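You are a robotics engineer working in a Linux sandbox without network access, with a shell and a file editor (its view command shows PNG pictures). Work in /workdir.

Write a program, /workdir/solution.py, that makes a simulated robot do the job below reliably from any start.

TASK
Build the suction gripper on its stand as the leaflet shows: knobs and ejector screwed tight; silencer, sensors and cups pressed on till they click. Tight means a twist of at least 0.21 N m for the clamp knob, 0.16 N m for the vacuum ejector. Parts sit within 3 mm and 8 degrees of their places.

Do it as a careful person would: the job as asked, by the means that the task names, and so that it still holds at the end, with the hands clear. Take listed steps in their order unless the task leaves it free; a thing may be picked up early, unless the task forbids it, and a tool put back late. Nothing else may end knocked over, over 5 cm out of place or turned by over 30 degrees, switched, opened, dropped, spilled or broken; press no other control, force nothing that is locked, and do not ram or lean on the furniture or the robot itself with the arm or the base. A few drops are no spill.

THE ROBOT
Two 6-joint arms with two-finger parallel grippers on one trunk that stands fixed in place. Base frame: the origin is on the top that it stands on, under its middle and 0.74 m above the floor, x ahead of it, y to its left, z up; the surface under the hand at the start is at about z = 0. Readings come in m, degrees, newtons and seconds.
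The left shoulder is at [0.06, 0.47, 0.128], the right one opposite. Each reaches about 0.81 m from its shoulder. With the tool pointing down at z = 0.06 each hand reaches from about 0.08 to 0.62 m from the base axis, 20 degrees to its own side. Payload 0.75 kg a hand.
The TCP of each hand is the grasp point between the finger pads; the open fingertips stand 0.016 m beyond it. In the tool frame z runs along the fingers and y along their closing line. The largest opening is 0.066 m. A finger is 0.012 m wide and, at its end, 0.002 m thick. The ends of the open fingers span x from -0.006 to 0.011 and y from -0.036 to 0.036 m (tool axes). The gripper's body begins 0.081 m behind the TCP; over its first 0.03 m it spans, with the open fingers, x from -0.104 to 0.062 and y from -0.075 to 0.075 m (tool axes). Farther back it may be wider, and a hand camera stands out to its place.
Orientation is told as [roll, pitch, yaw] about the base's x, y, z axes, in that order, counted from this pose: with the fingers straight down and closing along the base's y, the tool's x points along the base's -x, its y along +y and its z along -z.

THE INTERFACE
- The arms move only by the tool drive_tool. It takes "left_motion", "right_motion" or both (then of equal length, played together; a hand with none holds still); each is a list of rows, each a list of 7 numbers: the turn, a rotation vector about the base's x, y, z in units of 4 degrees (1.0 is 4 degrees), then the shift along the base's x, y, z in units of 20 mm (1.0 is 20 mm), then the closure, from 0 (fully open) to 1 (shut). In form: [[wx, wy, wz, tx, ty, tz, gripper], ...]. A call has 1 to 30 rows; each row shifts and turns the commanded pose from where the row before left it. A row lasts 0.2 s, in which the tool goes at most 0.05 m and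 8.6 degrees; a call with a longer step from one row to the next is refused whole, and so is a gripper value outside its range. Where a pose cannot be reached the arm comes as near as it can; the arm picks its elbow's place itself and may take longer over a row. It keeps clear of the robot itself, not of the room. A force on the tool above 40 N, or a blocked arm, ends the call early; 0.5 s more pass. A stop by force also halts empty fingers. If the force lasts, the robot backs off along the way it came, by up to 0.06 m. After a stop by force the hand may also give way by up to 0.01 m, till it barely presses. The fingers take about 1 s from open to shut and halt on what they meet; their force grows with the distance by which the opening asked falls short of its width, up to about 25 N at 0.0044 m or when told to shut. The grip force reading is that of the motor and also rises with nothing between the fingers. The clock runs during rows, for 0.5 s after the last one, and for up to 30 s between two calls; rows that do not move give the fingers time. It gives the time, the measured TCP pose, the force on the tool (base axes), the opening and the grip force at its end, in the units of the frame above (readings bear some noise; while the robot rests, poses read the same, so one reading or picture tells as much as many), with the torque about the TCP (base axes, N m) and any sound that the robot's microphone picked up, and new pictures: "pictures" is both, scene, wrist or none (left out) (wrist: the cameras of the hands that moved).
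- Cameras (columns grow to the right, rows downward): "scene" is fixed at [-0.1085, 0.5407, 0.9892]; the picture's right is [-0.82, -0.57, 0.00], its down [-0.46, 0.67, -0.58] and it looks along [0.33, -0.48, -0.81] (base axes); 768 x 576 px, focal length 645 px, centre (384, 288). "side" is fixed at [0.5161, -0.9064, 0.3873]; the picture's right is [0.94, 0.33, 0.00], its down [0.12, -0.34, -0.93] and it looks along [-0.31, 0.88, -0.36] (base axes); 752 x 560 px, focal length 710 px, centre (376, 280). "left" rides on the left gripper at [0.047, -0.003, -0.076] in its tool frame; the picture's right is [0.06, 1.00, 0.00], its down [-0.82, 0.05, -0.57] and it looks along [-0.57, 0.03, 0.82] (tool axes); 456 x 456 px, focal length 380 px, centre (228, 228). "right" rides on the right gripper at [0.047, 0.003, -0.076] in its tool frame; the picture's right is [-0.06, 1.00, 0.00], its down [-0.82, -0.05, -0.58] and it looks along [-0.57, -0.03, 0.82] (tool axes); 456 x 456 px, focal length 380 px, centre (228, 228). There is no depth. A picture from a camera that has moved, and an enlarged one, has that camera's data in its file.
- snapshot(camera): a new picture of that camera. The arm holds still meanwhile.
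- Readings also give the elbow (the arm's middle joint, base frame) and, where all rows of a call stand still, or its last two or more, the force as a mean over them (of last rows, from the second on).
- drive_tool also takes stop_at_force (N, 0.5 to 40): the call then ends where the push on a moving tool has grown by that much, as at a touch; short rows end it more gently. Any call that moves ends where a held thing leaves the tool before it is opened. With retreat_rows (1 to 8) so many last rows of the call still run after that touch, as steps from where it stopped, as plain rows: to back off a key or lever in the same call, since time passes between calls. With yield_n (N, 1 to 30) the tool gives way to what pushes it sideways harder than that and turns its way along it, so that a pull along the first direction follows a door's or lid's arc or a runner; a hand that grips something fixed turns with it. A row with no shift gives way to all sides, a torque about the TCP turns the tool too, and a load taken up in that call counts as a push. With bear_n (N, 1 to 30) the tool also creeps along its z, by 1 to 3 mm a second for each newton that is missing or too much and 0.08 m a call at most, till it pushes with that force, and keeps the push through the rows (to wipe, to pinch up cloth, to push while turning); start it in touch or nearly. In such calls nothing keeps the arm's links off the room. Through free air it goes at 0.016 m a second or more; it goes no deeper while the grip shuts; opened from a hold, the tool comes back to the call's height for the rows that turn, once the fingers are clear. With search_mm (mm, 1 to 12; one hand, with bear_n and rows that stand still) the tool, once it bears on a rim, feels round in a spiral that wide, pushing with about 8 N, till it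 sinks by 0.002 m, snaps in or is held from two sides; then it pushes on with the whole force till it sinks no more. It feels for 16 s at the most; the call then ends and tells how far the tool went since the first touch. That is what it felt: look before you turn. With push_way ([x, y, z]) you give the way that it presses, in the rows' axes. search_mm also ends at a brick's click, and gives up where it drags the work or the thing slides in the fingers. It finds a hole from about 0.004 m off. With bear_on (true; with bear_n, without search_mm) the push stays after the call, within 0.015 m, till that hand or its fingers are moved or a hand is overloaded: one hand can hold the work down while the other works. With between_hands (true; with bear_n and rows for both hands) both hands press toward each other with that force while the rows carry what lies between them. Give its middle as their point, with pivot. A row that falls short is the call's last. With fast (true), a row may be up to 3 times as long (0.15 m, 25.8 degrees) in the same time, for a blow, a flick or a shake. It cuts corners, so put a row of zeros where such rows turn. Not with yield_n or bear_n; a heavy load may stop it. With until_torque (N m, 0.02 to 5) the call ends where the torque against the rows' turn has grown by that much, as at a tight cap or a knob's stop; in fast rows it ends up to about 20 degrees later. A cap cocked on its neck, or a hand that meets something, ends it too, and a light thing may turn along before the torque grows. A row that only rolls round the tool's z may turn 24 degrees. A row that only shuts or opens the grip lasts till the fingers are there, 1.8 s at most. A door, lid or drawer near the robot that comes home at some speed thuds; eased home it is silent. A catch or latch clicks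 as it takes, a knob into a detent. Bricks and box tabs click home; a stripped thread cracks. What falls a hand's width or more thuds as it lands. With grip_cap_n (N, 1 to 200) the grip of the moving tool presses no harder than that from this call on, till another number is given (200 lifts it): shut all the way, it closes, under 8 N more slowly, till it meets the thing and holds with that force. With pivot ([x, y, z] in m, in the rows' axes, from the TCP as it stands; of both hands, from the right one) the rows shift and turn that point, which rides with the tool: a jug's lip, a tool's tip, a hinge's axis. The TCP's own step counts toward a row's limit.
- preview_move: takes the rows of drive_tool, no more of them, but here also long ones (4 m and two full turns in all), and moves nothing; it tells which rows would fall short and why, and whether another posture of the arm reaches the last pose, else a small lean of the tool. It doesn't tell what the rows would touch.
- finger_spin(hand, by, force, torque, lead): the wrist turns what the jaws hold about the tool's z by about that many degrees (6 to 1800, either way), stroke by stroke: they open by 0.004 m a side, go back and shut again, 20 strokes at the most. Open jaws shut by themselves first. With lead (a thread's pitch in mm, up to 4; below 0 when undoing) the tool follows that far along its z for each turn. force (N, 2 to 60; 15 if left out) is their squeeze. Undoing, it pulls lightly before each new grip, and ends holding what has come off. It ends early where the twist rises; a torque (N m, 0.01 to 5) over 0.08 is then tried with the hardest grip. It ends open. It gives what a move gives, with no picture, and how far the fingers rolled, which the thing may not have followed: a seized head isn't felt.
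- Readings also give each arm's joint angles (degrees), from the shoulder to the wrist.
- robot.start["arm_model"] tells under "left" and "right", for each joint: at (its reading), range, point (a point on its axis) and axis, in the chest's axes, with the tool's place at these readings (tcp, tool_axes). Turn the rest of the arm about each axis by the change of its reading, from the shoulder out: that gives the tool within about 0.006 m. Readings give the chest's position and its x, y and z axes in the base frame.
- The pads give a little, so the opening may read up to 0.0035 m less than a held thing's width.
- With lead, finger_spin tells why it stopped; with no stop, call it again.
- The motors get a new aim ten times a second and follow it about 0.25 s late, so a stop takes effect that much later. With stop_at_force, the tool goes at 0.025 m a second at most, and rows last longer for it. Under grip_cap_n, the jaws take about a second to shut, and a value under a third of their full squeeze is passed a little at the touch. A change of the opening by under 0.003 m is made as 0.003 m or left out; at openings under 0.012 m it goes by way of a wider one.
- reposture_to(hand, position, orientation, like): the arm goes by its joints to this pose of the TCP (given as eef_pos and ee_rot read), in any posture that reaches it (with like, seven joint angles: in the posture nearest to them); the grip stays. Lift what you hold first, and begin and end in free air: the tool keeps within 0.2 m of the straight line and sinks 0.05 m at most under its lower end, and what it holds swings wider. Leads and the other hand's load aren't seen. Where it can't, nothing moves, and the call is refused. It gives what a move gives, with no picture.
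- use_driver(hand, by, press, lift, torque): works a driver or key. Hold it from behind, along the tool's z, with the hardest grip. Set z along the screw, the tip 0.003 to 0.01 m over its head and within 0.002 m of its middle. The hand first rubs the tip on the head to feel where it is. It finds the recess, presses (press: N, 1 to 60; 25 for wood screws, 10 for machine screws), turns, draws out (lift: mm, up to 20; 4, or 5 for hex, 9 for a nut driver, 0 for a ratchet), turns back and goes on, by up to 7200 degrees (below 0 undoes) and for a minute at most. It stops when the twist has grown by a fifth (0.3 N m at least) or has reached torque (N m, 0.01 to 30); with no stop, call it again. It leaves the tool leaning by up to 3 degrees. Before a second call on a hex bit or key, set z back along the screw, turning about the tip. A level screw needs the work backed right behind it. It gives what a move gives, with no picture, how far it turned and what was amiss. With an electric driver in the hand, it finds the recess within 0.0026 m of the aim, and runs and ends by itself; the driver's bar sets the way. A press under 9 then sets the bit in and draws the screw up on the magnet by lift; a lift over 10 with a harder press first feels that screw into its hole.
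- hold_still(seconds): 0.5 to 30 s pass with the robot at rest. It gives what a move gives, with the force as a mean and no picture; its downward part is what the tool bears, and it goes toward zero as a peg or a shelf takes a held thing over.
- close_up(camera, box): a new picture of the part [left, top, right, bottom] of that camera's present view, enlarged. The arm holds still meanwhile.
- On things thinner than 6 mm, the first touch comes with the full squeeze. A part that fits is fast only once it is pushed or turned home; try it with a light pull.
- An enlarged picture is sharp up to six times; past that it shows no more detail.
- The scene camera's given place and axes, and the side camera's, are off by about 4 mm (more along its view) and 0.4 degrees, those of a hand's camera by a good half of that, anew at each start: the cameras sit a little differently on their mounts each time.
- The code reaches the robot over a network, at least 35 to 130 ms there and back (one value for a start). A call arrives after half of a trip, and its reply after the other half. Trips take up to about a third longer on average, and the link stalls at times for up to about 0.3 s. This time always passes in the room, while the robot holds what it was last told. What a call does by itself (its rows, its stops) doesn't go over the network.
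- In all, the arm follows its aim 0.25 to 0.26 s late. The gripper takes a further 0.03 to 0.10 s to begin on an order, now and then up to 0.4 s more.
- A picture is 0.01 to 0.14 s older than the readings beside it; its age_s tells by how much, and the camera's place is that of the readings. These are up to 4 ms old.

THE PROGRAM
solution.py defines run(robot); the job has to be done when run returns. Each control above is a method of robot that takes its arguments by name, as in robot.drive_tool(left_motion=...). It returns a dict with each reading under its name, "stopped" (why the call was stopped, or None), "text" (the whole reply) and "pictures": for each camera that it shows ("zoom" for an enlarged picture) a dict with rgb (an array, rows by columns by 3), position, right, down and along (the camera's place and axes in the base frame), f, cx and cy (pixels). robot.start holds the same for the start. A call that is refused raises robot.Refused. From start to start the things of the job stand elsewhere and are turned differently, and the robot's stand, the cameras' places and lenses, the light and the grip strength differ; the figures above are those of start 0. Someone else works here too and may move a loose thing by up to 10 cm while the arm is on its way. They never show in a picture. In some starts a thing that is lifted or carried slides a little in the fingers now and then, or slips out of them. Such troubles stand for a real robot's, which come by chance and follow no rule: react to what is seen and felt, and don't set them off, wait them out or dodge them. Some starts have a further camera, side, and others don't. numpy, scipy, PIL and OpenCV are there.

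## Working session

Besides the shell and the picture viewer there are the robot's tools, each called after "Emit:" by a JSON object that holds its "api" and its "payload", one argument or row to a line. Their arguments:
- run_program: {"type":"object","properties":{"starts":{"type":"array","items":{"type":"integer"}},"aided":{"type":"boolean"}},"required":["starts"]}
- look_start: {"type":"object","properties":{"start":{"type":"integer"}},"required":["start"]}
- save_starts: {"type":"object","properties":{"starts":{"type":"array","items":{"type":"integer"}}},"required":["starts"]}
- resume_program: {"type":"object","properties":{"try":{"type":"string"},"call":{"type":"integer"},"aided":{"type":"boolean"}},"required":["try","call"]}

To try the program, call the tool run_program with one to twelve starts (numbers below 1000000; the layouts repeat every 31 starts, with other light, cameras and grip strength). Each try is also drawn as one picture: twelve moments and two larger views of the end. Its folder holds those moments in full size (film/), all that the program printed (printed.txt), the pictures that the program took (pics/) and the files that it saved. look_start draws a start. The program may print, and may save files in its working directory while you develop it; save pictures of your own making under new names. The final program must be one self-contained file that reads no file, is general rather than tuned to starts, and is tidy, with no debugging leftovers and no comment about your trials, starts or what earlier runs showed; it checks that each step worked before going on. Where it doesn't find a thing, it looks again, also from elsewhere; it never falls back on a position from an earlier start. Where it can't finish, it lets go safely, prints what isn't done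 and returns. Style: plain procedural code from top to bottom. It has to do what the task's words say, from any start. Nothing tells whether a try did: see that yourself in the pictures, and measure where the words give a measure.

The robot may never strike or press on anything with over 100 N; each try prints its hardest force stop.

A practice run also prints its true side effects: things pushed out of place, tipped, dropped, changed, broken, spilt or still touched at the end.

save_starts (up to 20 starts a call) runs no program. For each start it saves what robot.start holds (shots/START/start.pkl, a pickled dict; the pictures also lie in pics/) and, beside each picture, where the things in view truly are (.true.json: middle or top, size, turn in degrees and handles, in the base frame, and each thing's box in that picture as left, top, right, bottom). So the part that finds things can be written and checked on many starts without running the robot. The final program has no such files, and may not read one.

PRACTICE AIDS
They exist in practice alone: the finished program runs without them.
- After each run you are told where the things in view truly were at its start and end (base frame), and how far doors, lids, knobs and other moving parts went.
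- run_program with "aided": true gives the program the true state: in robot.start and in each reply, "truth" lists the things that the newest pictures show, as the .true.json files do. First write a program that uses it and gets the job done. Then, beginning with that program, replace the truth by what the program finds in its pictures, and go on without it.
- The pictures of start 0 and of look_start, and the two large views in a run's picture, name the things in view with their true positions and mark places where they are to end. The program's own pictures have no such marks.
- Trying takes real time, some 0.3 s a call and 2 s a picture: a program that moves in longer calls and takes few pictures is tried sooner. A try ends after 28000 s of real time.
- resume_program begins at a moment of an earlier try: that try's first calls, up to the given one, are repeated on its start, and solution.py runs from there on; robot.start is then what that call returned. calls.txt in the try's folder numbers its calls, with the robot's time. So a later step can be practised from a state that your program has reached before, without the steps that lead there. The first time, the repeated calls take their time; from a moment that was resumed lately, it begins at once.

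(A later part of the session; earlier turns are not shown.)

```bash
cd /workdir; cat src/f_room.py src/h_look.py
```

```text
# ---------------------------------------------------------------- clearances

PARKED = {"left": np.array([0.33, 0.51, 0.27]), "right": np.array([0.33, -0.51, 0.27])}
# The robot keeps its open hands, as it reads them, out of these zones round its arms' feet and its trunk.
KEEP_OUT = shape([i for s in PAIR for i in rod("robot", -60, 87, 113, 66, 470 * s) + rod("robot", 87, 160, 52, 63, 470 * s)]
                 + rod("robot", -60, 110, 76) + rod("robot", 110, 800, 55, -8, 0))


def other_side(side):
    return "left" if side == "right" else "right"


def fixtures():
    return [(STAND, S["stand"]), (TRAY, S["tray"])]


def furniture():
    return [(TRUNK, pose())] + [(model, S["leaflet"] @ T) for model, T in LEAFLET_BULK]


def placed_shape(part):
    return KINDS[part["kind"]]["bulk"], part["T"]


def solids(things):
    """All cones and boxes of some placed shapes: centres, axes, half sizes, roundness and reach."""
    centres, axes, halves, rounds = [], [], [], []
    for model, T in things:
        for rows, is_round in ((model["cone"], True), (model["box"], False)):
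            half = rows[:, 4:].max(1, initial=0)[:, None] * [1, 1] if is_round else rows[:, 4:]
            centres.append(apply(T, np.c_[rows[:, :2], rows[:, 2:4].mean(1)]))
            halves.append(np.c_[half, (rows[:, 3] - rows[:, 2]) / 2])
            axes += [T[:3, :3]] * len(rows)
            rounds += [is_round] * len(rows)
    centres, axes, halves = np.vstack(centres), np.array(axes), np.vstack(halves)
    return centres, axes, halves, np.array(rounds), np.einsum("mij,mj->mi", abs(axes), halves)


OWN_ZONES = solids([(KEEP_OUT, pose())])


def others_than(*but):
    """The parts that are not in a hand, except the given ones."""
    return [p for p in S["parts"] if all(p is not b for b in (*but, *S["held"].values()))]


def room(*but, more=()):
    """Everything that a hand has to keep off, except the given parts."""
    return solids(fixtures() + furniture() + [placed_shape(p) for p in [*others_than(*but), *more]])


def distance(space, P, radius=0.0, far=0.03):
    """The least gap between balls round the points P and the solids of a room."""
    centres, axes, halves, rounds, reach = space
    pad = far + np.max(radius)
    near = ((centres + reach > P.min(0) - pad) & (centres - reach < P.max(0) + pad)).all(1)
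    if not near.any():
        return far
    local = abs((P[None] - centres[near, None]) @ axes[near])
    out = local - halves[near, None]
    rings = rounds[near]
    out[rings, :, 0] = np.hypot(local[rings, :, 0], local[rings, :, 1]) - halves[near][rings, :1]
    out[rings, :, 1] = -1
    gaps = np.sqrt((np.maximum(out, 0) ** 2).sum(2)) + np.minimum(out.max(2), 0)
    return min(far, float((gaps - radius).min()))


def finger_points(width):
    one = FINGER + [0, width / 2, 0]
    return np.vstack([one, one * [1, -1, 1]])


def finger_gap(space, T, width):
    return distance(space, apply(T, finger_points(width)), FINGER_BALLS)


def body_gap(space, side, T, q):
    """The least gap of the hand's body and the forearm to the room, the table, the upper arm and the other hand."""
    elbow, wrist = apply(S["base"][side], arm_points(q))
    palm, radius = apply(T, PALM[:, :3]), PALM[:, 3]
    forearm = wrist + np.linspace(0.15, 1, 7)[:, None] * (elbow - wrist)
    upper = SHOULDER[side] + np.linspace(0.15, 0.7, 6)[:, None] * (elbow - SHOULDER[side])
    other = PARKED[other_side(side)] + 0.11 * EZ
    return min(distance(space, palm, radius), distance(space, forearm, 0.035), (palm[:, 2] - radius).min(),
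               (np.linalg.norm(palm[:, None] - upper, axis=2) - radius[:, None]).min() - 0.03,
               (np.linalg.norm(palm - other, axis=1) - radius).min() - 0.13)


def own_gap(side, q):
    """How far the hand stays outside the robot's own zones at some true joint angles."""
    T = shifted(arm_pose(q - S["offsets"][side]), SHOULDER[side])
    return min(distance(OWN_ZONES, apply(T, finger_points(OPEN))), distance(OWN_ZONES, apply(T, PALM[:, :3]), PALM[:, 3]))


def reach(side, T, spare=3 * DEG):
    """Joint angles for a true tool pose, if the arm gets there with room to spare."""
    q = inverse(side, T)
    if q is None or q[2] < 29 * DEG or q[4] < 18 * DEG:
        return None
    read = q - S["offsets"][side]
    return q if (read > Q_LOW + spare).all() and (read < Q_HIGH - spare).all() else None


# ---------------------------------------------------------------- hand cameras and calibration

def camera_pose(picture):
    u, _, v = np.linalg.svd(np.c_[picture["right"], picture["down"], picture["along"]])
    return pose(picture["position"], u @ v)


def view_of(picture, T):
    tone, grain = tone_of(picture["rgb"])
    return {"T": T, "f": picture["f"], "c": np.array([picture["cx"], picture["cy"]]) - 0.5, "rgb": picture["rgb"],
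            "tone": tone, "grain": grain, "free": np.ones(tone.shape[:2], np.uint8), "arms": dict(S["q"])}


def hand_view(side, picture, masked=True):
    """A hand camera's picture with the camera's true pose; the fingers are blanked out."""
    q = read_angles(side, camera_pose(picture) @ inv(S["told_mount"][side]))
    tool = forward(side, q + S["offsets"][side])
    view = view_of(picture, tool @ S["mount"][side])
    view.update(side=side, q=q, tool=tool)
    for s in PAIR if masked else ():
        corners = project(view, apply(tool, finger_corners(opening(side), s)))[0]
        hull = cv2.convexHull(np.clip(corners, -20000, 20000).round().astype(np.int32))
        cv2.fillConvexPoly(view["free"], hull, 0)
        cv2.polylines(view["free"], [hull], True, 0, 3 + int(picture["f"] / 130))
    return view


def snap(side):
    return hand_view(side, call("snapshot", camera=side)["pictures"][side])


def zoom(view, points, margin=14):
    """An enlarged picture of some points, from where the hand stands."""
    px = project(view, points)[0]
    size = view["free"].shape[0]
    half = np.clip((px.max(0) - px.min(0)).max() / 2 + margin, 55, size / 2)
    u, v = np.clip((px.max(0) + px.min(0)) / 2, half, size - half)
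    box = [int(u - half), int(v - half), int(u - half) + int(2 * half), int(v - half) + int(2 * half)]
    return hand_view(view["side"], call("close_up", camera=view["side"], box=box)["pictures"]["zoom"])


def halved(view):
    """The same view at half size."""
    rgb = cv2.resize(view["rgb"], None, fx=0.5, fy=0.5, interpolation=cv2.INTER_AREA)
    tone, grain = tone_of(rgb)
    kept = {key: view[key] for key in ("T", "arms", "side", "q", "tool")}
    return dict(kept, f=view["f"] / 2, c=(view["c"] - 0.5) / 2, rgb=rgb, tone=tone, grain=grain,
                free=view["free"][::2, ::2].copy())


def find_fingers(side, picture):
    """Where the camera sits, by the outline of the open fingers."""
    view = view_of(picture, S["mount"][side])
    model = finger_edges(opening(side))
    guess = slide(view, model, pose(), 36)[0][1]
    T, agree, _, _ = fit([view], model, guess, belief([0, 0, 0.016], 4, 0.05), reaches=(6, 5, 4, 3, 2, 1.2, 1.2))
    if agree > 0.75:
        S["finger_marks"].append((side, apply(inv(view["T"]) @ T, [0.004, 0, 0.016])))


def calibrated(x):
    """The stand, the tray, the joint offsets and the camera mounts that a parameter vector stands for."""
    stand = pose((x[0], x[1], 0), rot_z(x[2]))
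    out = {"stand": stand, "tray": stand @ pose((x[3], x[4], 0), rot_z(x[5])), "offsets": {}, "mount": {},
           "base": {}}
    for side, p in zip(SIDES, (x[6:23], x[23:40])):
        told = S["told_mount"][side]
        out["offsets"][side] = p[:6]
        out["mount"][side] = pose(told[:3, 3] + p[6:9], turn(p[9:12]) @ told[:3, :3])
        out["base"][side] = pose(SHOULDER[side] + p[12:15], turn([p[15], p[16], 0]))
    return out


def sighting_misfit(state, sighting):
    side, q, name, seen, root = sighting
    camera = state["base"][side] @ arm_pose(q + state["offsets"][side]) @ state["mount"][side]
    error = inv(seen) @ inv(camera) @ state[name]
    return root @ np.r_[error[:3, 3], cv2.Rodrigues(error[:3, :3])[0][:, 0]]


def calibrate():
    """Solve for the joint offsets, the camera mounts and the fixtures' places from all sightings so far."""
    arm = np.r_[np.array([1.2, 0.4, 0.4, 3, 3, 3]) * DEG, [3 * MM] * 3, [0.25 * DEG] * 3, 4 * MM, 4 * MM, MM,
                [0.3 * DEG] * 2]
    doubt = np.r_[0.2, 0.2, 3 * DEG, 0.01, 0.01, 2 * DEG, arm, arm]
    usual = np.r_[0.3, 0, 0, 0.01, -0.3, np.zeros(35)]
    x = S["x"]
    for _ in range(3):
        states = [calibrated(x + 1e-6 * e) for e in np.vstack([np.zeros(40), np.eye(40)])]
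        H, g = np.diag(doubt ** -2), (usual - x) / doubt ** 2
        terms = [(s[0], lambda state, s=s: sighting_misfit(state, s)) for s in S["sightings"]]
        terms += [(side, lambda state, side=side, mark=mark:
                   (apply(state["mount"][side], mark) - [0.004, 0, 0.016]) / np.array([0.3, 0.3, 0.8]) / MM)
                  for side, mark in S["finger_marks"]]
        for side, misfit in terms:
            r, J = misfit(states[0]), np.zeros((40, 6))
            for k in [*range(6), *(range(6, 23) if side == "left" else range(23, 40))]:
                J[k, :len(r)] = (misfit(states[k + 1]) - r) / 1e-6
            weight = 1 / (1 + r @ r / 40) if len(S["sightings"]) > 4 else 1
            H += weight * J @ J.T
            g -= weight * J[:, :len(r)] @ r
        step = np.linalg.solve(H, g)
        x = x + step
        if abs(step).max() < 2e-4:
            break
    before = S["stand"]
    S.update(calibrated(x), x=x)
    for part in S["parts"]:
        part["T"] = S["stand"] @ inv(before) @ part["T"]
    update_hands()


def note_sighting(view, name, T, info):
    """Keep a fixture's pose as a camera saw it, with its weight in the fixture's own frame."""
    axes = np.kron(np.eye(2), T[:3, :3])
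    arm = apply(inv(T), view["T"][:3, 3])
    lever = np.eye(6)
    lever[:3, 3:] = np.cross(np.eye(3), arm)
    noise = lever @ np.diag(np.r_[[0.25 * MM] * 3, [0.06 * DEG] * 3] ** 2) @ lever.T
    root = np.linalg.cholesky(np.linalg.inv(6 * axes.T @ np.linalg.inv(info) @ axes + noise)).T
    S["sightings"].append((view["side"], view["q"], name, inv(view["T"]) @ T, root))


def search_fixture(view, model, T, radius, yaws, shifts):
    """A fixture's pose in a picture, from guesses that are turned and shifted in the given ways."""
    guesses = [shifted(T @ pose(R=rot_z(yaw * DEG)), shift) for yaw in yaws for shift in shifts]
    tries = [found for guess in guesses if len(seen_edges(view, model, guess)[0]) >= 130
             for found in slide(view, model, guess, radius, keep=2)]
    tries.sort(key=lambda t: -t[0])
    fits = [fit([view], model, guess, belief(guess[:3, 3], 20, 6), reaches=(6, 5, 4, 3, 2, 1.2, 1.2))
            for _, guess in tries[:4]]
    return max(fits, key=lambda f: f[1] * (f[2] > 110), default=(T, 0, 0, None))


def sightings_by(side):
    return sum(s[0] == side for s in S["sightings"])


def sight_fixtures(view):
    """Use a view for the calibration, if it shows the stand or the tray. The less is known, the wider the search."""
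    side, found = view["side"], False
    known = sightings_by(side)
    for name, model in (("stand", STAND), ("tray", TRAY))[:2 if known else 1]:
        depths = np.outer([0, -0.06, 0.06], S[name][:3, 3] - view["T"][:3, 3])
        searches = [(14, (0,), depths[:1]) if known >= 3 else (50 if known else 150, (-8, -4, 0, 4, 8), depths)]
        if not S["sightings"]:
            searches.append((44, (-5, 0, 5), [(0.04 * i, 0.04 * j, 0) for i in range(-3, 4) for j in range(-4, 5)]))
        for search_as in searches:
            T, agree, count, info = search_fixture(view, model, S[name], *search_as)
            if agree > 0.58 and count > 110:
                note_sighting(view, name, T, info)
                found = True
                break
    if found:
        calibrate()
        view["tool"] = forward(side, view["q"] + S["offsets"][side])
        view["T"] = view["tool"] @ S["mount"][side]
    return found


SWEET = unit(np.array([-0.33, 0, 1.0]))    # the line of sight just clear of the fingertips, in the tool's axes


def look_pose(side, point, distances, yaws, tilts, space):
    """The handiest tool pose that shows a point, or None."""
    here = S["q"][side] + S["offsets"][side]
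    options = []
    for rank, far in enumerate(distances):
        for order, tilt in enumerate(tilts):
            for yaw in yaws:
                T = tool_pose((0, 0, 0), yaw, tilt)
                T[:3, 3] = point - T[:3, :3] @ (S["mount"][side][:3, 3] + far * SWEET)
                q = reach(side, T)
                if q is not None:
                    options.append((rank + 0.7 * order + abs(q - here).max() + 0.3 * abs(q[5]), T, q))
    for _, T, q in sorted(options, key=lambda o: o[0]):
        if arm_gap(space, side, q, OPEN) > 0.015:
            return T
    return None


ALL_ROUND = np.arange(-180, 180, 20) * DEG


def view_after(side, path):
    return hand_view(side, follow(side, path, rest=1, pictures="wrist")["pictures"][side])


def view_from(side, T):
    if not S["held"][side]:
        set_opening(side, OPEN)
    return hand_view(side, travel(side, T, rest=1, pictures="wrist")["pictures"][side])


def look(side, point, distances=(0.17, 0.21, 0.26), yaws=ALL_ROUND, tilts=(0, 0.3, -0.3, 0.6)):
    """Go and take a picture of a point; None if the arm has no pose for that."""
    T = look_pose(side, np.asarray(point, float), distances, yaws, tilts, room())
    return None if T is None else view_from(side, T)


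def begin(robot):
    start = robot.start
    S.update(robot=robot, reply=start, parts=[], built={}, sightings=[], finger_marks=[], balance={}, lens={},
             busy="right", failed=[], trying=(None, None), snaps=0, leeway=0.0,
             q={side: read_angles(side, read_pose(start, side)) for side in SIDES},
             told_mount={side: inv(read_pose(start, side)) @ camera_pose(start["pictures"][side]) for side in SIDES},
             lead={side: np.zeros(6) for side in SIDES}, closure=dict.fromkeys(SIDES, 0.0), held=dict.fromkeys(SIDES),
             x=np.r_[0.3, 0, 0, 0.01, -0.3, np.zeros(35)], leaflet=pose((0.6, 0, 0)))
    S.update(calibrated(S["x"]), aim=dict(S["q"]))
    update_hands()
    for side in SIDES:
        find_fingers(side, start["pictures"][side])
    calibrate()


def level_search(view, model, centre, far):
    """The pose of a fixture that stands on the table within so far of a place, from a fixed camera."""
    tries, radius = [], far * view["f"] / np.linalg.norm(view["T"][:3, 3] - (*centre, 0))
    for yaw in range(-12, 13, 4):
        tries += slide(view, model, pose((*centre, 0), rot_z(yaw * DEG)), radius, keep=2)
    tries.sort(key=lambda t: -t[0])
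    fits = []
    for _, T in tries[:5]:
        p = on_level(view, project(view, T[:3, 3])[0], 0)[0]
        fits.append(fit([view], model, pose(p, T[:3, :3]), belief(p, (20, 20, 2), (0.3, 0.3, 6)),
                        reaches=(6, 5, 4, 3, 2, 1.2, 1.2))[:2])
    return fits


def find_fixtures():
    """Place the stand and the leaflet roughly, by the scene camera's pictures from the start and from now."""
    pictures = [reply["pictures"]["scene"] for reply in (S["robot"].start, call("snapshot", camera="scene"))]
    views = [view_of(picture, camera_pose(picture)) for picture in pictures]
    for model, centre, far in ((STAND, S["stand"][:2, 3], 0.16), (LEAFLET, S["stand"][:2, 3] + [0.2, 0], 0.24)):
        fits = [found for view in views for found in level_search(view, model, centre, far)]
        T, agree = max(fits, key=lambda f: f[1], default=(None, 0))
        if model is LEAFLET:
            S["leaflet"] = T if agree > 0.5 else shifted(S["stand"], [0.17, 0, 0])
        elif agree > 0.5:
            S["x"][:3] = T[0, 3], T[1, 3], rotvec(T)[2]
            S.update(calibrated(S["x"]))
```

```bash
cd /workdir; cat src/i_find.py src/j_survey.py
```

```text
# ---------------------------------------------------------------- finding the parts

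TABLE_TONE = np.array([0.53, 0.51, 0.44], np.float32)
PLAIN = ("white", "silver", "black")    # colours that other things have too
SURE = 0.55    # the merit from which on a part counts as found
BENCH_LOW, BENCH_HIGH = np.array([-0.12, -0.64]), np.array([0.66, 0.66])


def in_front(view, corners, near=0.01):
    """The corners of that piece of a convex body which lies in front of a camera."""
    depth = (corners - view["T"][:3, 3]) @ view["T"][:3, 2] - near
    ahead, behind = corners[depth > 0], corners[depth <= 0]
    share = depth[depth > 0, None] / (depth[depth > 0, None] - depth[depth <= 0])
    return np.vstack([ahead, (ahead[:, None] + share[..., None] * (behind - ahead[:, None])).reshape(-1, 3)])


def cover(view, things, colours=None, grow=0.0):
    """The pixels that some placed shapes fill, or their pieces of certain colours."""
    mask = np.zeros(view["free"].shape, np.uint8)
    for model, T in things:
        for corners, paint in zip(model["hulls"], model["colour"]):
            corners = in_front(view, apply(T, corners))
            if len(corners) and (colours is None or paint in colours):
                px, depth = project(view, corners)
                hull = cv2.convexHull(np.clip(px, -30000, 30000).round().astype(np.int32))
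                cv2.fillConvexPoly(mask, hull, 1)
                cv2.polylines(mask, [hull], True, 1, 1 + 2 * int(min(grow * view["f"] / depth.max(), 50)))
    return mask > 0


def arm_shapes(view):
    """Rough shapes of the arms, without the forearm and hand that carry the camera."""
    things = []
    for side, q in view["arms"].items():
        elbow, wrist = apply(S["base"][side], arm_points(q + S["offsets"][side]))
        links = [(SHOULDER[side], elbow, 55), (elbow, wrist, 50), (wrist, forward(side, q)[:3, 3], 110)]
        for a, b, radius in links[:1] if side == view.get("side") else links:
            R = turn(unit(np.cross(EZ, b - a)) * angle(EZ, b - a))
            things.append((shape(rod("robot", -30, np.linalg.norm(b - a) / MM + 30, radius)), pose(a, R)))
    return things


def survey_maps(view):
    """Add to a view where it shows the bench, how far that is, and which pixels have which part's colour."""
    if "paints" in view:
        return
    h, w = view["free"].shape
    v, u = np.mgrid[1.5:h:4, 1.5:w:4]
    ground = on_level(view, np.c_[u.ravel(), v.ravel()], 0.01)
    on_bench = ((ground[:, :2] > BENCH_LOW) & (ground[:, :2] < BENCH_HIGH)).all(1).reshape(u.shape)
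    view["far"] = cv2.resize(np.minimum(project(view, ground)[1], 2).reshape(u.shape).astype(np.float32), (w, h))
    hiding = [(TRUNK, pose()), (LEAFLET_PRINT, S["leaflet"] @ LEAFLET_BULK[0][1])] + arm_shapes(view)
    view["bench"] = (cv2.resize(on_bench.astype(np.uint8), (w, h)) > 0) & (view["free"] > 0)
    view["bench"] &= ~cover(view, hiding, grow=0.004)
    rgb = cv2.GaussianBlur(view["rgb"].astype(np.float32) / 255, (0, 0), 0.8)
    bare = (view["bench"] & ~cover(view, fixtures() + furniture()[1:], grow=0.02))[::4, ::4]
    camera = view.get("side", "scene")
    if bare.mean() > 0.2 and view["far"][::4, ::4][bare].mean() * w / view["f"] > 0.2:
        S["balance"][camera] = TABLE_TONE / np.median(rgb[::4, ::4][bare], axis=0)
    rgb *= S["balance"].get(camera, np.ones(3, np.float32))
    hue, sat, val = cv2.split(cv2.cvtColor(rgb, cv2.COLOR_RGB2HSV))
    cool = rgb[..., 2] / (rgb[..., 0] + 1e-3)
    view["paints"] = {
        "green": (hue > 110) & (hue < 175) & (sat > 0.35) & (val > 0.08),
        "blue": (hue > 195) & (hue < 230) & (sat > 0.42) & (val > 0.15),
        "red": ((hue < 14) | (hue > 345)) & (sat > 0.45) & (val > 0.12),
        "orange": (hue >= 14) & (hue < 34) & (sat > 0.62) & (val > 0.2),
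        "yellow": (hue > 39) & (hue < 64) & (sat > 0.55) & (val > 0.12),
        "brass": (hue > 27) & (hue < 58) & (sat > 0.48),
        "white": (val > 0.52) & (sat < 0.2) & (cool > 0.91) & (cool < 1.06),
        "silver": (rgb.min(2) > 0.53) & (sat < 0.2) & (cool > 1.0) & ((cool < 1.13) | (val > 0.75)),
        "black": (val < 0.36) & ((sat < 0.3) | (val < 0.12)) | (val < 0.46) & (sat < 0.12) & (cool > 0.98)}


def in_the_way(views, model, T, but=()):
    """The shapes that may hide some of a placed shape."""
    things = fixtures() + [placed_shape(p) for p in S["parts"] if all(p is not b for b in but)]
    centres = np.array([apply(place, other["middle"]) for other, place in things])
    room_for = np.array([other["radius"] for other, _ in things]) + model["radius"]
    near = np.zeros(len(things), bool)
    for view in views:
        eye, way = view["T"][:3, 3], apply(T, model["middle"]) - view["T"][:3, 3]
        along = np.clip((centres - eye) @ way / (way @ way), 0, 1)
        near |= np.linalg.norm(centres - eye - along[:, None] * way, axis=1) < room_for
    return [thing for thing, close in zip(things, near) if close]


def unhidden(view, P, others):
    """Which points a view shows, with some placed shapes in the way."""
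    seen = in_sight(view, project(view, P)[0])
    for other, place in others:
        back = inv(place)
        seen[seen] = ~hidden(other, apply(back, view["T"][:3, 3]), apply(back, P[seen]))
    return seen


def showing(view, kind, T, others, colour=None):
    """What share of a part's coloured faces a view should show, and what share of that has their colour."""
    colour = colour or KINDS[kind]["colour"]
    every = KINDS[kind]["spots"][colour]
    P = apply(T, every[~hidden(KINDS[kind]["bulk"], apply(inv(T), view["T"][:3, 3]), every)] * [0.78, 0.78, 1])
    px = project(view, P)[0]
    seen = unhidden(view, P, others)
    u, v = px[seen].round().astype(int).T
    seen[seen] = view["bench"][v, u]
    if not seen.any():
        return 0.0, 0.0
    u, v = px[seen].round().astype(int).T
    return seen.sum() / max(len(P), 0.3 * len(every) if kind == "sensor" or colour == "brass" else 16), view["paints"][colour][v, u].mean()


def standing_out(view, kind, T):
    """What share of the pixels just round a part has another colour."""
    body = [(KINDS[kind]["bulk"], T)]
    rim = cover(view, body, grow=0.007) & ~cover(view, body, grow=0.003) & (view["free"] > 0)
    return 1 - view["paints"][KINDS[kind]["colour"]][rim].mean() if rim.any() else 0.0


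def lying_belief(kind, T, shift=5.0, lean=1.0):
    """How a part that lies on something may differ from a pose: it can shift and turn, but hardly rise."""
    return belief(apply(T, KINDS[kind]["model"]["middle"]), (shift, shift, 0.8 * lean), (lean, lean, 12))


def guesses(view, kind, blob):
    """Poses at which a part could give a patch of its colour."""
    K = KINDS[kind]
    v, u = np.nonzero(blob)
    px = u.mean(), v.mean()
    if K["spins"]:
        flat = on_level(view, np.c_[u, v][::3], 0.016)
        way = np.linalg.svd(flat - flat.mean(0), full_matrices=False)[2][0]
        along = (flat - flat.mean(0)) @ way
        half = abs(K["skin"]).max()
        shifts = {round(s / 0.01) * 0.01 for s in (along.min() + half, along.max() - half)}
        return [resting(kind, flat.mean(0) + s * way, np.arctan2(way[1], way[0]) + K["spins"][0] + d * DEG, 0)
                for s in shifts for d in (-10, -5, 0, 5, 10)]
    out = []
    for tilt in K["rests"]:
        level = abs(np.sin(tilt)) < 0.1
        for yaw in np.arange(0, 60, 15 if kind == "knob" else 60) if level else np.arange(0, 360, 20):
            T = resting(kind, on_level(view, px, 0.02)[0], yaw * DEG, tilt)
            for _ in range(2):
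                spot = apply(T, K["spots"][K["colour"]].mean(0))
                T = resting(kind, apply(T, K["model"]["middle"]) + on_level(view, px, spot[2])[0] - spot, yaw * DEG, tilt)
            out.append(T)
    return out


def judge(view, kind, T, others, lean=1.0):
    """Fit a part to a view. Gives a part, with a merit (0 to 1) for how well the picture bears it out."""
    model = KINDS[kind]["model"]
    T, agree, count, _ = fit([view], model, T, lying_belief(kind, T, lean=lean), others)
    share, colour = showing(view, kind, T, others)
    plain = KINDS[kind]["colour"] in PLAIN
    colour = min(1.0, (3.5 if plain else 2) * colour)
    colour *= np.clip((standing_out(view, kind, T) - 0.3) / (0.3 if kind == "knob" else 0.6), 0, 1)
    if kind in ("ejector", "sensor", "knob"):
        shown, brass = showing(view, kind, T, others, "brass")
        colour *= 1 - 0.5 * np.clip(4 * shown - 1, 0, 1) * max(0.0, 1 - 3 * brass)
    merit = (1.3 * agree - 0.2 if plain else 0.3 + 0.7 * agree) * colour * min(1.0, 1.5 * share) * min(1.0, count / 24)
    return {"kind": kind, "T": T, "merit": merit, "evidence": (agree - 0.3) * count * colour,
            "grain": np.linalg.norm(T[:3, 3] - view["T"][:3, 3]) / view["f"] / max(share, 0.1),
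            "seated": False, "fast": False}


def identify(view, kind, poses, but=(), tries=3):
    """The best fit from among some guesses."""
    model = KINDS[kind]["model"]
    others = in_the_way([view], model, poses[0], but)
    slid = []
    for guess in poses:
        radius = (0.011 if kind == "knob" else 0.006) * view["f"] / np.linalg.norm(guess[:3, 3] - view["T"][:3, 3])
        for score, T in slide(view, model, guess, radius):
            centre = apply(T, model["middle"])
            level = on_level(view, project(view, centre)[0], apply(guess, model["middle"])[2])[0]
            slid.append((score, round(tilt_of(T), 1), shifted(T, level - centre)))
    slid.sort(key=lambda s: -s[0])
    firsts = {tilt: k for k, (_, tilt, _) in reversed(list(enumerate(slid)))}
    chosen = [T for k, (score, _, T) in enumerate(slid) if k < tries or (k in firsts.values() and score > 0.6 * slid[0][0])]
    return max((judge(view, kind, T, others) for T in chosen), key=lambda p: p["evidence"], default=None)


def identify_anew(view, part, tries=3):
    """The best fit round a known part's place, whichever way it may lie."""
    kind = part["kind"]
    blob = view["paints"][KINDS[kind]["colour"]] & view["bench"] & cover(view, [placed_shape(part)], grow=0.009)
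    return identify(view, kind, [part["T"]] + (guesses(view, kind, blob) if blob.sum() > 30 else []), [part], tries)


def orient(view, part):
    """Settle which end of the silencer has the hole: by the end that faces the camera, else as it was seen before."""
    T, model = part["T"], KINDS["silencer"]["model"]
    eye = apply(inv(T), view["T"][:3, 3])
    end = 0.024 * EZ * (eye[2] > 0)
    inner, outer = (apply(T, CIRCLE * radius + end) for radius in (0.002, 0.0062))
    plain = abs(unit(eye - end)[2]) > 0.58 and np.linalg.norm(eye) < 0.0009 * view["f"] and part["merit"] > SURE
    if plain and unhidden(view, outer, in_the_way([view], model, T, [part])).all():
        inner, outer = (view["tone"][(*project(view, P)[0].round().astype(int).T[::-1], 0)] for P in (inner, outer))
        dark = np.percentile(inner, 25) < 0.72 * np.median(outer)
        part["hole"] = T[:3, 2] * (-1 if dark == (eye[2] < 0) else 1)
    along = part.get("hole", np.zeros(3)) @ T[:3, 2]
    if along > 0.7:
        part["T"] = T @ pose(0.024 * EZ, rot_y(np.pi))
    elif along > -0.7:
        part.pop("hole", None)


def loose(kind=None):
    return [p for p in others_than() if not p["seated"] and kind in (None, p["kind"])]


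def forget(part):
    S["parts"] = [p for p in S["parts"] if p is not part]


def lose(part):
    """Forget a part that is not where it was thought to be, and mark the bench round there for a new look."""
    forget(part)
    far = np.linalg.norm((CELLS - middle(part))[:, :2], axis=1)
    S["unseen"] = np.maximum(S["unseen"], S["open_cells"] * 6 * np.exp(-(far / 0.11) ** 2))


def overlap(a, b):
    hulls = KINDS[b["kind"]]["bulk"]["hulls"]
    inside = (0.5 * (hulls + hulls.mean(1, keepdims=True))).reshape(-1, 3)
    return distance(solids([placed_shape(a)]), apply(b["T"], inside)) < -0.001


def review(view):
    """Improve the loose parts' poses by a closer view, and drop those that are no longer there."""
    for part in loose():
        kind, grain = part["kind"], np.linalg.norm(middle(part) - view["T"][:3, 3]) / view["f"]
        others = in_the_way([view], KINDS[kind]["model"], part["T"], [part])
        share, colour = showing(view, kind, part["T"], others)
        if share < 0.6 or grain > 0.0013 or grain / share > 0.8 * part["grain"] and colour > 0.4 and part["merit"] > 0.68:
            continue
        again = identify(view, kind, [part["T"]], [part])
        if not again or again["merit"] < 0.68:
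            again = identify_anew(view, part)
        merit = again["merit"] if again else 0
        if merit > max(0.45, (0.8 if grain / share < part["grain"] else 1.1) * part["merit"]):
            part.update(again)
        elif part["merit"] < SURE and merit < 0.3:
            forget(part)
        elif merit < 0.1 or merit < 0.3 and grain / share < part["grain"]:
            lose(part)


def detect(view):
    """Bring the list of parts up to date with a view."""
    survey_maps(view)
    review(view)
    for kind in ("cross arm", "cup", "ejector", "sensor", "spring", "spine", "silencer", "knob"):
        K = KINDS[kind]
        most = K["count"] + (K["colour"] not in PLAIN)    # a part that was moved is known twice for a while
        known = cover(view, [placed_shape(p) for p in S["parts"]], grow=0.003)
        known |= cover(view, fixtures(), (K["colour"], "steel", "white"), 0.003)
        if K["colour"] in PLAIN:
            known |= cover(view, furniture(), grow=0.004)
        mask = (view["paints"][K["colour"]] & view["bench"] & ~known & (view["far"] < 0.0014 * view["f"]))
        mask = cv2.morphologyEx(mask.astype(np.uint8), cv2.MORPH_CLOSE, np.ones((3, 3), np.uint8))
        for _ in range(K["count"] + 3):
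            if sum(p["kind"] == kind and p["merit"] > SURE + 0.1 for p in S["parts"]) >= most:
                break
            thick = cv2.distanceTransform(mask, cv2.DIST_L2, 3) * view["far"] / view["f"]
            v, u = np.unravel_index(thick.argmax(), thick.shape)
            if thick[v, u] < 0.2 * K["width"]:
                break
            labels = cv2.connectedComponents(mask)[1]
            blob = np.zeros_like(mask)
            cv2.circle(blob, (int(u), int(v)), int(K["model"]["radius"] * 1.2 * view["f"] / view["far"][v, u]), 1, -1)
            blob = (labels == labels[v, u]) & ((blob > 0) | bool(K["spins"]))
            part = identify(view, kind, guesses(view, kind, blob))
            mask[blob] = 0
            if part and part["merit"] > 0.4:
                rivals = [p for p in S["parts"] if overlap(p, part) or overlap(part, p)]
                if all(any(p is q for q in loose()) and p["merit"] < part["merit"] for p in rivals):
                    for rival in rivals:
                        forget(rival)
                    S["parts"].append(part)
                    mask[cover(view, [placed_shape(part)], grow=0.003)] = 0
    for part in loose("silencer"):
        orient(view, part)

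# ---------------------------------------------------------------- looking round

CELLS = np.array([(x, y, 0.02) for x in np.arange(-0.07, 0.63, 0.025) for y in np.arange(-0.6, 0.63, 0.025)])


def cells_shown(view, usable):
    """Which cells of the bench a camera shows from near enough and steeply enough."""
    way = CELLS - view["T"][:3, 3]
    far = np.linalg.norm(way, axis=1)
    return in_sight(dict(free=usable), project(view, CELLS)[0], 24) & (far < 0.44) & (-way[:, 2] > 0.6 * far)


def take_in(view):
    """Use a hand camera's view for the calibration, the list of parts and the record of what has been seen."""
    sight_fixtures(view)
    if sightings_by(view["side"]) >= 3:
        detect(view)
        shown = cells_shown(view, cv2.erode(view["bench"].astype(np.uint8), np.ones((25, 25), np.uint8)))
        shown[shown] = ~hidden(STAND, apply(inv(S["stand"]), view["T"][:3, 3]), apply(inv(S["stand"]), CELLS[shown]))
        S["unseen"][shown] = 0


def calibrate_arm(side):
    """Look at the stand from several sides until the arm's true pose is known."""
    out = 1 if side == "left" else -1
    for aside in (0.03, 0.15, -0.12):
        for turned, tilt, far in ((0, 0, 0.28), (60, -0.3, 0.24), (120, 0.2, 0.22), (40, 0.5, 0.2), (-20, 0.5, 0.2),
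                                  (-70, 0.2, 0.22), (-110, -0.3, 0.24), (-40, -0.3, 0.2)):
            toward = np.arctan2(*(S["stand"][:3, 3] - SHOULDER[side])[1::-1])
            point = apply(S["stand"], [0, (0.03 if S["sightings"] else aside) * out, 0.02])
            view = look(side, point, (far, far + 0.04, far - 0.03), toward + (turned * out + np.array([0, 15, -15, 30, -30])) * DEG,
                        (tilt, tilt + 0.2, tilt - 0.2))
            if view:
                S["lens"][side] = {"f": view["f"], "c": view["c"], "free": cv2.erode(view["free"], np.ones((31, 31), np.uint8))}
                find_fingers(side, dict(view, cx=view["c"][0] + 0.5, cy=view["c"][1] + 0.5))
                take_in(view)
        if sightings_by(side) >= 5:
            return
    if sightings_by(side) < 3:
        raise RuntimeError("the %s hand's camera does not find the stand" % side)


def vantage_points(side, far):
    """Tool poses that look down on the bench, each with its joint angles and the cells that it shows."""
    out = []
    for x in np.arange(0.02, 0.6, 0.11):
        for y in np.arange(-0.55, 0.6, 0.11):
            for yaw in np.arange(0, 360, 45) * DEG:
                for tilt in (-0.5, -0.2):
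                    T = tool_pose((0, 0, 0), yaw, tilt)
                    camera = T @ S["mount"][side]
                    T[:3, 3] = np.array([x, y, 0]) - far * camera[:3, 2] - camera[:3, 3]
                    q = reach(side, T, 8 * DEG)
                    if q is not None:
                        lens = dict(S["lens"][side], T=T @ S["mount"][side])
                        out.append((side, T, q, cells_shown(lens, lens["free"])))
    return out


def search(sides, done, far=0.34):
    """Look over the cells not yet seen, the most telling view first, until done() or nothing is left."""
    points = [point for side in sides for point in vantage_points(side, far)]
    while points and not done():
        gains = [S["unseen"] @ shown / (1 + abs(q - S["q"][side]).max() + 2 * (side != S["busy"]))
                 for side, _, q, shown in points]
        side, T, q, shown = points.pop(int(np.argmax(gains)))
        if max(gains) < 0.8:
            return
        if arm_gap(room(), side, q, OPEN) > 0.02:
            S["unseen"][shown] *= 0.25
            take_in(view_from(side, T))


def all_found():
    return all(sum(p["kind"] == kind and p["merit"] > SURE for p in S["parts"]) >= K["count"]
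               for kind, K in KINDS.items())


def first_look():
    """Find the fixtures, calibrate both arms on the stand and list the parts."""
    for side in SIDES:
        park(side)
    find_fixtures()
    rough, space = S["stand"][:3, 3], solids(furniture())
    S["open_cells"] = np.array([distance(space, cell[None]) > 0.008 for cell in CELLS], float)
    for side, half in (("right", CELLS[:, 1] < 0), ("left", CELLS[:, 1] >= 0)):
        S["unseen"] = S["open_cells"] * half
        calibrate_arm(side)
        if np.linalg.norm(S["stand"][:3, 3] - rough) < 0.03:    # the scene camera misplaces the leaflet as much
            S["leaflet"], rough = shifted(S["leaflet"], S["stand"][:3, 3] - rough), S["stand"][:3, 3]
        search([side], all_found)
    S["unseen"] = S["open_cells"].copy()
    search(SIDES, all_found, 0.28)
```

```bash
cd /workdir; grep -h -c "slipped out" runs/02[0-6]*/notes.txt | sort | uniq -c; grep "slipped out" runs/02[0-6]*/notes.txt | cut -c1-120; echo; grep -h "TROUBLE" runs/02[3-6]*/notes.txt | cut -c13-90 | sed 's/[0-9.]\+//g' | sort | uniq -c | sort -rn; echo; grep -h tighten runs/026*/notes.txt | awk '{print $4,$5,$6,$7}' | column -c 160
```

```text
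     51 0
      9 1
      2 2
      1 4
      1 6
      1 7
runs/020_start33/notes.txt: 974 1456.5 TROUBLE the sensor slipped out of the hand
runs/020_start38/notes.txt: 972 1432.4 TROUBLE the cup slipped out of the hand
runs/020_start38/notes.txt: 985 1462.2 TROUBLE the cup slipped out of the hand
runs/020_start38/notes.txt: 995 1492.6 TROUBLE the cup slipped out of the hand
runs/020_start38/notes.txt:1005 1518.0 TROUBLE the cup slipped out of the hand
runs/020_start38/notes.txt:1015 1548.1 TROUBLE the cup slipped out of the hand
runs/020_start38/notes.txt:1025 1577.3 TROUBLE the cup slipped out of the hand
runs/020_start48/notes.txt: 154  443.8 TROUBLE the spine slipped out of the hand
runs/020_start55/notes.txt: 545  983.8 TROUBLE the sensor slipped out of the hand
runs/020_start55/notes.txt: 559 1009.1 TROUBLE the sensor slipped out of the hand
runs/020_start55/notes.txt:1096 1697.6 TROUBLE the cup slipped out of the hand
runs/020_start55/notes.txt:1107 1715.9 TROUBLE the cup slipped out of the hand
runs/020_start55/notes.txt:1116 1732.2 TROUBLE the cup slipped out of the hand
runs/020_start55/notes.txt:1128 1750.8 TROUBLE the cup slipped out of the hand
runs/020_start55/notes.txt:1137 1770.4 TROUBLE the cup slipped out of the hand
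runs/023_start107/notes.txt:  51  151.5 TROUBLE the ejector slipped out of the hand
runs/023_start110/notes.txt: 187  372.5 TROUBLE the cross arm slipped out of the hand
runs/023_start113/notes.txt: 142  281.7 TROUBLE the cross arm slipped out of the hand
runs/023_start113/notes.txt: 159  313.8 TROUBLE the cross arm slipped out of the hand
runs/023_start115/notes.txt: 301  535.4 TROUBLE the ejector slipped out of the hand
runs/023_start115/notes.txt: 449  772.1 TROUBLE the sensor slipped out of the hand
runs/023_start97/notes.txt: 145  259.3 TROUBLE the cross arm slipped out of the hand
runs/024_start135/notes.txt: 322  580.3 TROUBLE the ejector slipped out of the hand
runs/024_start145/notes.txt: 525  895.3 TROUBLE the sensor slipped out of the hand
runs/024_start148/notes.txt:  87  192.6 TROUBLE the cross arm slipped out of the hand
runs/026_start158/notes.txt:  98  215.6 TROUBLE the cross arm slipped out of the hand
runs/026_start158/notes.txt: 136  270.4 TROUBLE the cross arm slipped out of the hand
runs/026_start158/notes.txt: 349  638.2 TROUBLE the ejector slipped out of the hand
runs/026_start158/notes.txt: 520  919.6 TROUBLE the sensor slipped out of the hand
runs/026_start164/notes.txt:  80  191.8 TROUBLE the spine slipped out of the hand

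     19 TROUBLE the cup does not go on its seat
     11 TROUBLE the left arm was stopped: out of reach
      7 TROUBLE the cross arm slipped out of the hand
      6 TROUBLE there is no clear way for the left arm
      5 TROUBLE the cross arm could not be picked up
      4 TROUBLE the ejector slipped out of the hand
      3 TROUBLE the spring does not go on its seat
      3 TROUBLE the sensor slipped out of the hand
      3 TROUBLE no silencer is to be found
      2 TROUBLE the silencer could not be picked up
      2 TROUBLE the left arm was stopped: stopped in row  (left hand): the force on t
      2 TROUBLE a straight move is out of reach
      1 TROUBLE the spring could not be picked up
      1 TROUBLE the spine slipped out of the hand
      1 TROUBLE the right arm was stopped: stopped in row  (right hand): the force on
      1 TROUBLE the right arm was stopped: out of reach
      1 TROUBLE the left arm was stopped: stopped in row  (left hand): the held thing
      1 TROUBLE the cup cannot be set down
      1 TROUBLE no hand can take the silencer
      1 TROUBLE no hand can take the cup
bash: column: command not found
```

```bash
cd /workdir; grep -h tighten runs/026*/notes.txt | awk '{printf "%s/%s/%s/%s  ", $4,$5,$6,$7} END{print ""}'; echo; for r in 026_start158 023_start113 023_start115; do grep -B6 -A4 "slipped out" runs/$r/notes.txt | cut -c1-150 | head -60; echo ======; done | head -150
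```

```text
12.469/True/28.1/-0.191  11.464/True/28.1/-0.022  3.627/True/26.5/-0.029  10.676/True/28.1/-0.008  5.452/True/28.1/-0.132  8.092/True/26.8/-0.096  8.39/True/28.1/-0.014  7.466/True/28.1/-0.063  8.368/True/26.5/0.003  12.206/True/28.1/-0.003  13.171/True/28.1/-0.064  2.311/True/26.6/-0.049  5.813/True/27.9/-0.08  10.743/True/28.1/-0.04  4.854/True/26.7/0.029  4.008/True/27.9/-0.0  8.647/True/28.2/-0.012  19.447/True/26.7/-0.008  2.165/True/28.1/-0.07  7.534/True/28.1/-0.01  2.088/True/26.5/-0.02  6.236/True/28.1/-0.053  7.642/True/28.1/-0.032  4.57/True/26.7/0.011  12.741/True/28.1/-0.006  3.423/True/28.1/0.004  13.015/True/26.6/-0.029  7.292/True/28.0/0.012  5.645/True/28.0/-0.051  7.385/True/26.6/-0.025  5.128/True/27.9/-0.013  6.793/True/27.9/-0.073  5.979/True/26.7/-0.098  9.04/True/28.2/-0.01  4.622/True/28.0/-0.015  7.591/True/26.8/-0.071  

  90  203.3 plan cross arm left 0 0.006 1.49 False
  91  205.9 examine cross arm [378.71, 289.68, 25.24] 0.063 merit 0.84 agree 0.917 moved [-0.13, -0.88, 0.61]
  93  209.1 closer 0.89 [-0.35, 0.0, 0.02] (np.float64(0.6666666666666666), np.float64(1.0))
  96  212.2 grasp miss [-0.37, -0.13, -0.39] [0.8, -0.4, 2.1]
  97  213.5 gripped 25.5 32.7 [-0.91, -0.08, 0.29]
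  98  215.6 STOPPED drive_tool stopped in row 4 (left hand): the held thing left the tool; the commanded pose is now the measured one
  98  215.6 TROUBLE the cross arm slipped out of the hand
  98  215.6 checkpoint
  98  215.6 checkpoint
  98  215.6 plan cross arm left 30 0.004 2.62 False
  99  218.7 examine cross arm [186.02, 358.38, 25.52] 0.133 merit 0.908 agree 0.914 moved [-0.22, -0.52, 0.16]
--
 128  258.9 examine cross arm [375.69, 291.79, 24.86] 0.12 merit 0.911 agree 0.922 moved [-0.05, 0.42, -0.51]
 130  261.9 closer 0.931 [0.04, -0.01, -0.12] (np.float64(0.6666666666666666), np.float64(1.0))
 133  265.3 grasp miss [0.22, -0.27, -0.78] [1.0, -0.5, 2.7]
 134  266.7 gripped 25.5 33.2 [0.33, -0.16, -0.58]
 135  268.2 feel cross arm agree 0.873 shift [0.33, 0.07, 0.01] turn [0.2, 0.0, -0.01]
 136  270.4 STOPPED drive_tool stopped in row 6 (left hand): the held thing left the tool; the commanded pose is now the measured one
 136  270.4 TROUBLE the cross arm slipped out of the hand
 136  270.4 checkpoint
 136  270.4 checkpoint
 137  272.8 plan cross arm left 0 0.006 1.72 False
 138  275.2 examine cross arm [379.96, 285.06, 24.8] 0.121 merit 0.838 agree 0.914 moved [-0.17, 0.12, -0.31]
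--
 338  624.4 examine ejector [479.42, 108.51, 14.34] 90.441 merit 0.781 agree 0.62 moved [0.34, 0.53, 1.25]
 340  627.8 closer 0.697 [0.11, -0.14, -1.68] (np.float64(1.0), np.float64(1.0))
 346  633.6 grasp miss [-0.23, -1.39, 0.99] [1.8, -2.5, 0.3]
 347  635.0 gripped 26.8 33.0 [-1.09, -0.59, 1.18]
 348  636.5 feel ejector agree 0.664 shift [-0.43, 0.04, 0.01] turn [0.02, 1.17, 0.12]
 349  638.2 STOPPED drive_tool stopped in row 5 (left hand): the held thing left the tool; the commanded pose is now the measured one
 349  638.2 TROUBLE the ejector slipped out of the hand
 349  638.2 checkpoint
 349  638.2 checkpoint
 350  640.0 plan ejector left 90 0.008 12.08 [0.47, 0.181, 0.014]
 352  649.0 examine ejector [535.55, 161.89, 14.58] 90.751 merit 0.798 agree 0.68 moved [-0.4, -0.03, 1.11]
--
 511  908.5 examine sensor [187.79, 76.89, 8.86] 90.071 merit 0.918 agree 0.897 moved [-0.78, -0.22, 0.87]
 513  911.9 closer 0.87 [0.3, -0.28, -0.24] (np.float64(1.0), np.float64(1.0))
 517  915.5 grasp miss [0.55, -0.3, -0.12] [-0.4, 5.0, 0.5]
 518  916.7 gripped 14.8 33.4 [0.43, -0.32, 0.08]
 519  918.1 feel sensor agree 0.808 shift [0.35, 0.1, 0.44] turn [-0.28, -0.33, -0.27]
 520  919.6 STOPPED drive_tool stopped in row 1 (left hand): the held thing left the tool; the commanded pose is now the measured one
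 520  919.6 TROUBLE the sensor slipped out of the hand
 520  919.6 checkpoint
 520  919.6 checkpoint
 520  919.6 plan sensor right -70 0.005 9.84 [0.477, -0.197, 0.008]
 524  933.9 examine sensor [446.47, -217.94, 8.68] 89.848 merit 0.903 agree 0.826 moved [-0.47, 1.14, 1.12]
======
 134  270.8 plan cross arm left 0 0.006 1.83 False
 135  272.7 examine cross arm [217.09, 548.85, 25.8] 0.13 merit 0.449 agree 0.94 moved [0.73, -0.19, 0.09]
 137  275.6 closer 0.93 [-0.14, -0.23, -0.04] (np.float64(0.3125), np.float64(1.0))
 140  278.7 grasp miss [0.07, -0.22, -0.5] [-0.4, -0.1, 2.1]
 141  280.0 gripped 25.6 32.4 [-0.21, -0.15, -0.1]
 142  281.7 STOPPED drive_tool stopped in row 4 (left hand): the held thing left the tool; the commanded pose is now the measured one
 142  281.7 TROUBLE the cross arm slipped out of the hand
 142  281.7 checkpoint
 142  281.7 checkpoint
 144  285.6 plan cross arm left 0 0.006 1.86 False
 147  296.2 plan cross arm left 0 0.006 1.88 False
--
 150  302.8 examine cross arm [218.86, 549.27, 25.71] 0.098 merit 0.453 agree 0.951 moved [-0.59, -0.03, -0.01]
 152  305.7 closer 0.927 [-0.1, -0.24, 0.14] (np.float64(0.3125), np.float64(1.0))
 156  309.4 grasp miss [0.09, 0.47, 0.42] [0.1, 1.0, 3.0]
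 157  310.5 gripped 25.6 33.6 [-0.43, 0.73, 0.25]
 158  311.9 feel cross arm agree 0.867 shift [0.0, 0.07, 0.08] turn [0.23, 0.11, -0.11]
 159  313.8 STOPPED drive_tool stopped in row 5 (left hand): the held thing left the tool; the commanded pose is now the measured one
 159  313.8 TROUBLE the cross arm slipped out of the hand
 159  313.8 checkpoint
 159  313.8 checkpoint
 160  315.9 plan cross arm left 0 0.006 1.55 False
 161  321.7 examine cross arm [251.92, 564.59, 25.76] 0.168 merit 0.448 agree 0.938 moved [-0.49, -0.54, 0.09]
======
 292  520.8 plan ejector left 0 0.011 1.48 False
 294  526.2 examine ejector [130.15, 19.94, 18.92] 0.385 merit 0.778 agree 0.502 moved [0.87, 1.53, -0.2]
 296  529.3 closer 0.692 [-0.31, -0.1, 0.13] (np.float64(1.0), np.float64(0.975))
 299  532.2 grasp miss [0.11, 0.31, -0.55] [-0.3, -1.2, 2.5]
 300  533.4 gripped 27.0 25.8 [0.11, 0.4, -0.15]
 301  535.4 STOPPED drive_tool stopped in row 4 (left hand): the held thing left the tool; the commanded pose is now the measured one
 301  535.4 TROUBLE the ejector slipped out of the hand
 301  535.4 checkpoint
 301  535.4 checkpoint
 302  538.4 plan ejector left 0 0.011 1.72 False
 305  547.1 examine ejector [126.05, 22.62, 19.63] 0.43 merit 0.804 agree 0.681 moved [0.02, -0.05, 0.74]
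--
 439  751.7 plan sensor right 45 0.005 3.47 False
 442  763.0 examine sensor [207.86, -288.53, 8.19] 90.048 merit 0.926 agree 0.9 moved [-0.22, 2.74, 0.8]
 444  766.0 closer 0.847 [-0.11, -0.35, -0.4] (np.float64(1.0), np.float64(1.0))
 447  769.0 grasp miss [-0.21, -0.55, 0.39] [-0.9, 0.9, 2.4]
 448  770.3 gripped 14.8 25.6 [-0.55, -0.34, 0.46]
 449  772.1 STOPPED drive_tool stopped in row 4 (right hand): the held thing left the tool; the commanded pose is now the measured one
 449  772.1 TROUBLE the sensor slipped out of the hand
 449  772.1 checkpoint
 449  772.1 checkpoint
 449  772.1 plan sensor right 60 0.005 3.8 False
 451  775.8 examine sensor [395.33, -372.88, 9.24] 90.237 merit 0.924 agree 0.895 moved [1.47, 3.29, 1.78]
======
```

```bash
cd /workdir; ls runs/026_start173 | grep -v cp_; grep -B3 -A1 tighten runs/026_start173/notes.txt | cut -c1-220; python3 - <<'E'
import glob,re
for f in sorted(glob.glob('runs/026*/notes.txt')):
    tot=0; out=[]
    for l in open(f):
        w=l.split()
        if len(w)>3 and w[2]=='roll': tot+=float(w[3])
        if len(w)>3 and w[2]=='tighten': out.append((round(tot),round(float(w[3])))); tot=0
    print(f[5:17],out)
E
```

```text
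calls.txt
film
film.png
log.pkl
notes.txt
pics
printed.txt
solution.py
 233  409.2 roll 220.897 0.675 [-1.52, -0.18, 2.03] 28.1 -0.147
 235  413.3 back [-2.61, -3.35, 10.16]
 240  422.6 STOPPED drive_tool stopped in row 11 (left hand): the torque grew by the amount asked; the commanded pose is now the measured one
 240  422.6 tighten 12.206 True 28.1 -0.003
 243  425.5 measure knob 0.789 1.0 [-0.48, 0.21, 0.12] [-0.29, -0.14, 14.23]
--
 332  568.1 roll 211.055 0.75 [-0.48, 0.51, 1.41] 28.1 -0.117
 334  571.4 back [0.36, -0.07, 5.16]
 339  580.8 STOPPED drive_tool stopped in row 11 (right hand): the torque grew by the amount asked; the commanded pose is now the measured one
 339  580.8 tighten 13.171 True 28.1 -0.064
 342  583.9 measure knob 0.818 1.0 [-0.42, 0.42, 0.39] [0.09, 0.28, 14.03]
--
 403  672.6 roll 75.214 0.515 [0.58, 0.98, 2.58] 26.6 -0.279
 405  674.9 back [0.44, 1.83, 4.32]
 410  680.0 STOPPED drive_tool stopped in row 4 (right hand): the torque grew by the amount asked; the commanded pose is now the measured one
 410  680.0 tighten 2.311 True 26.6 -0.049
 413  683.1 measure ejector 0.622 1.0 [-0.14, -0.55, 0.53] [0.22, -0.06, -0.0]
026_start158 [(2179, 12), (2185, 11), (1427, 4)]
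026_start161 [(2184, 11), (2184, 5), (1443, 8)]
026_start164 [(2189, 8), (2184, 7), (1440, 8)]
026_start173 [(2173, 12), (2173, 13), (1432, 2)]
026_start174 [(2256, 6), (2178, 11), (1438, 5)]
026_start176 [(2184, 4), (2180, 9), (1428, 19)]
026_start178 [(2187, 2), (2204, 8), (1432, 2)]
026_start181 [(2184, 6), (2190, 8), (1424, 5)]
026_start182 [(2178, 13), (2188, 3), (1433, 13)]
026_start183 [(2182, 7), (2186, 6), (1429, 7)]
026_start184 [(2185, 5), (2182, 7), (1427, 6)]
026_start185 [(2189, 9), (2186, 5), (1436, 8)]
```

```bash
cd /workdir; grep -B5 tighten runs/026_start158/notes.txt | cut -c1-200; sed -n '1,3p' runs/026_start158/calls.txt | cut -c1-200; for n in $(grep tighten runs/026_start158/notes.txt | awk '{print $1}'); do grep -E "^ *$n[ :.]" runs/026_start158/calls.txt | cut -c1-250; done
```

```text
 220  415.9 back [0.44, -0.06, 3.67]
 224  423.2 STOPPED drive_tool stopped in row 12 (left hand): the torque grew by the amount asked; the commanded pose is now the measured one
 224  423.2 roll 218.416 1.269 [1.23, 2.02, 1.66] 28.1 -0.12
 226  427.3 back [0.56, 1.59, 5.39]
 231  436.7 STOPPED drive_tool stopped in row 11 (left hand): the torque grew by the amount asked; the commanded pose is now the measured one
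 231  436.7 tighten 12.469 True 28.1 -0.191
--
 320  586.4 back [0.42, 0.32, 3.35]
 325  593.4 STOPPED drive_tool stopped in row 13 (right hand): the torque grew by the amount asked; the commanded pose is now the measured one
 325  593.4 roll 227.695 0.629 [0.42, 0.86, 1.69] 28.3 -0.363
 327  597.5 back [-0.66, 0.19, 6.55]
 331  605.8 STOPPED drive_tool stopped in row 10 (right hand): the torque grew by the amount asked; the commanded pose is now the measured one
 331  605.8 tighten 11.464 True 28.1 -0.022
--
 431  785.6 back [-1.33, -1.49, 1.56]
 434  789.6 STOPPED drive_tool stopped in row 6 (left hand): the torque grew by the amount asked; the commanded pose is now the measured one
 434  789.6 roll 75.367 0 [1.72, -0.32, -0.58] 26.8 -0.346
 436  792.2 back [3.26, 0.69, 0.06]
 441  798.1 STOPPED drive_tool stopped in row 4 (left hand): the torque grew by the amount asked; the commanded pose is now the measured one
 441  798.1 tighten 3.627 True 26.5 -0.029
1 3.9 s drive_tool
2 7.0 s drive_tool
3 7.1 s snapshot
231 436.7 s drive_tool
331 605.8 s drive_tool
441 798.1 s drive_tool
```

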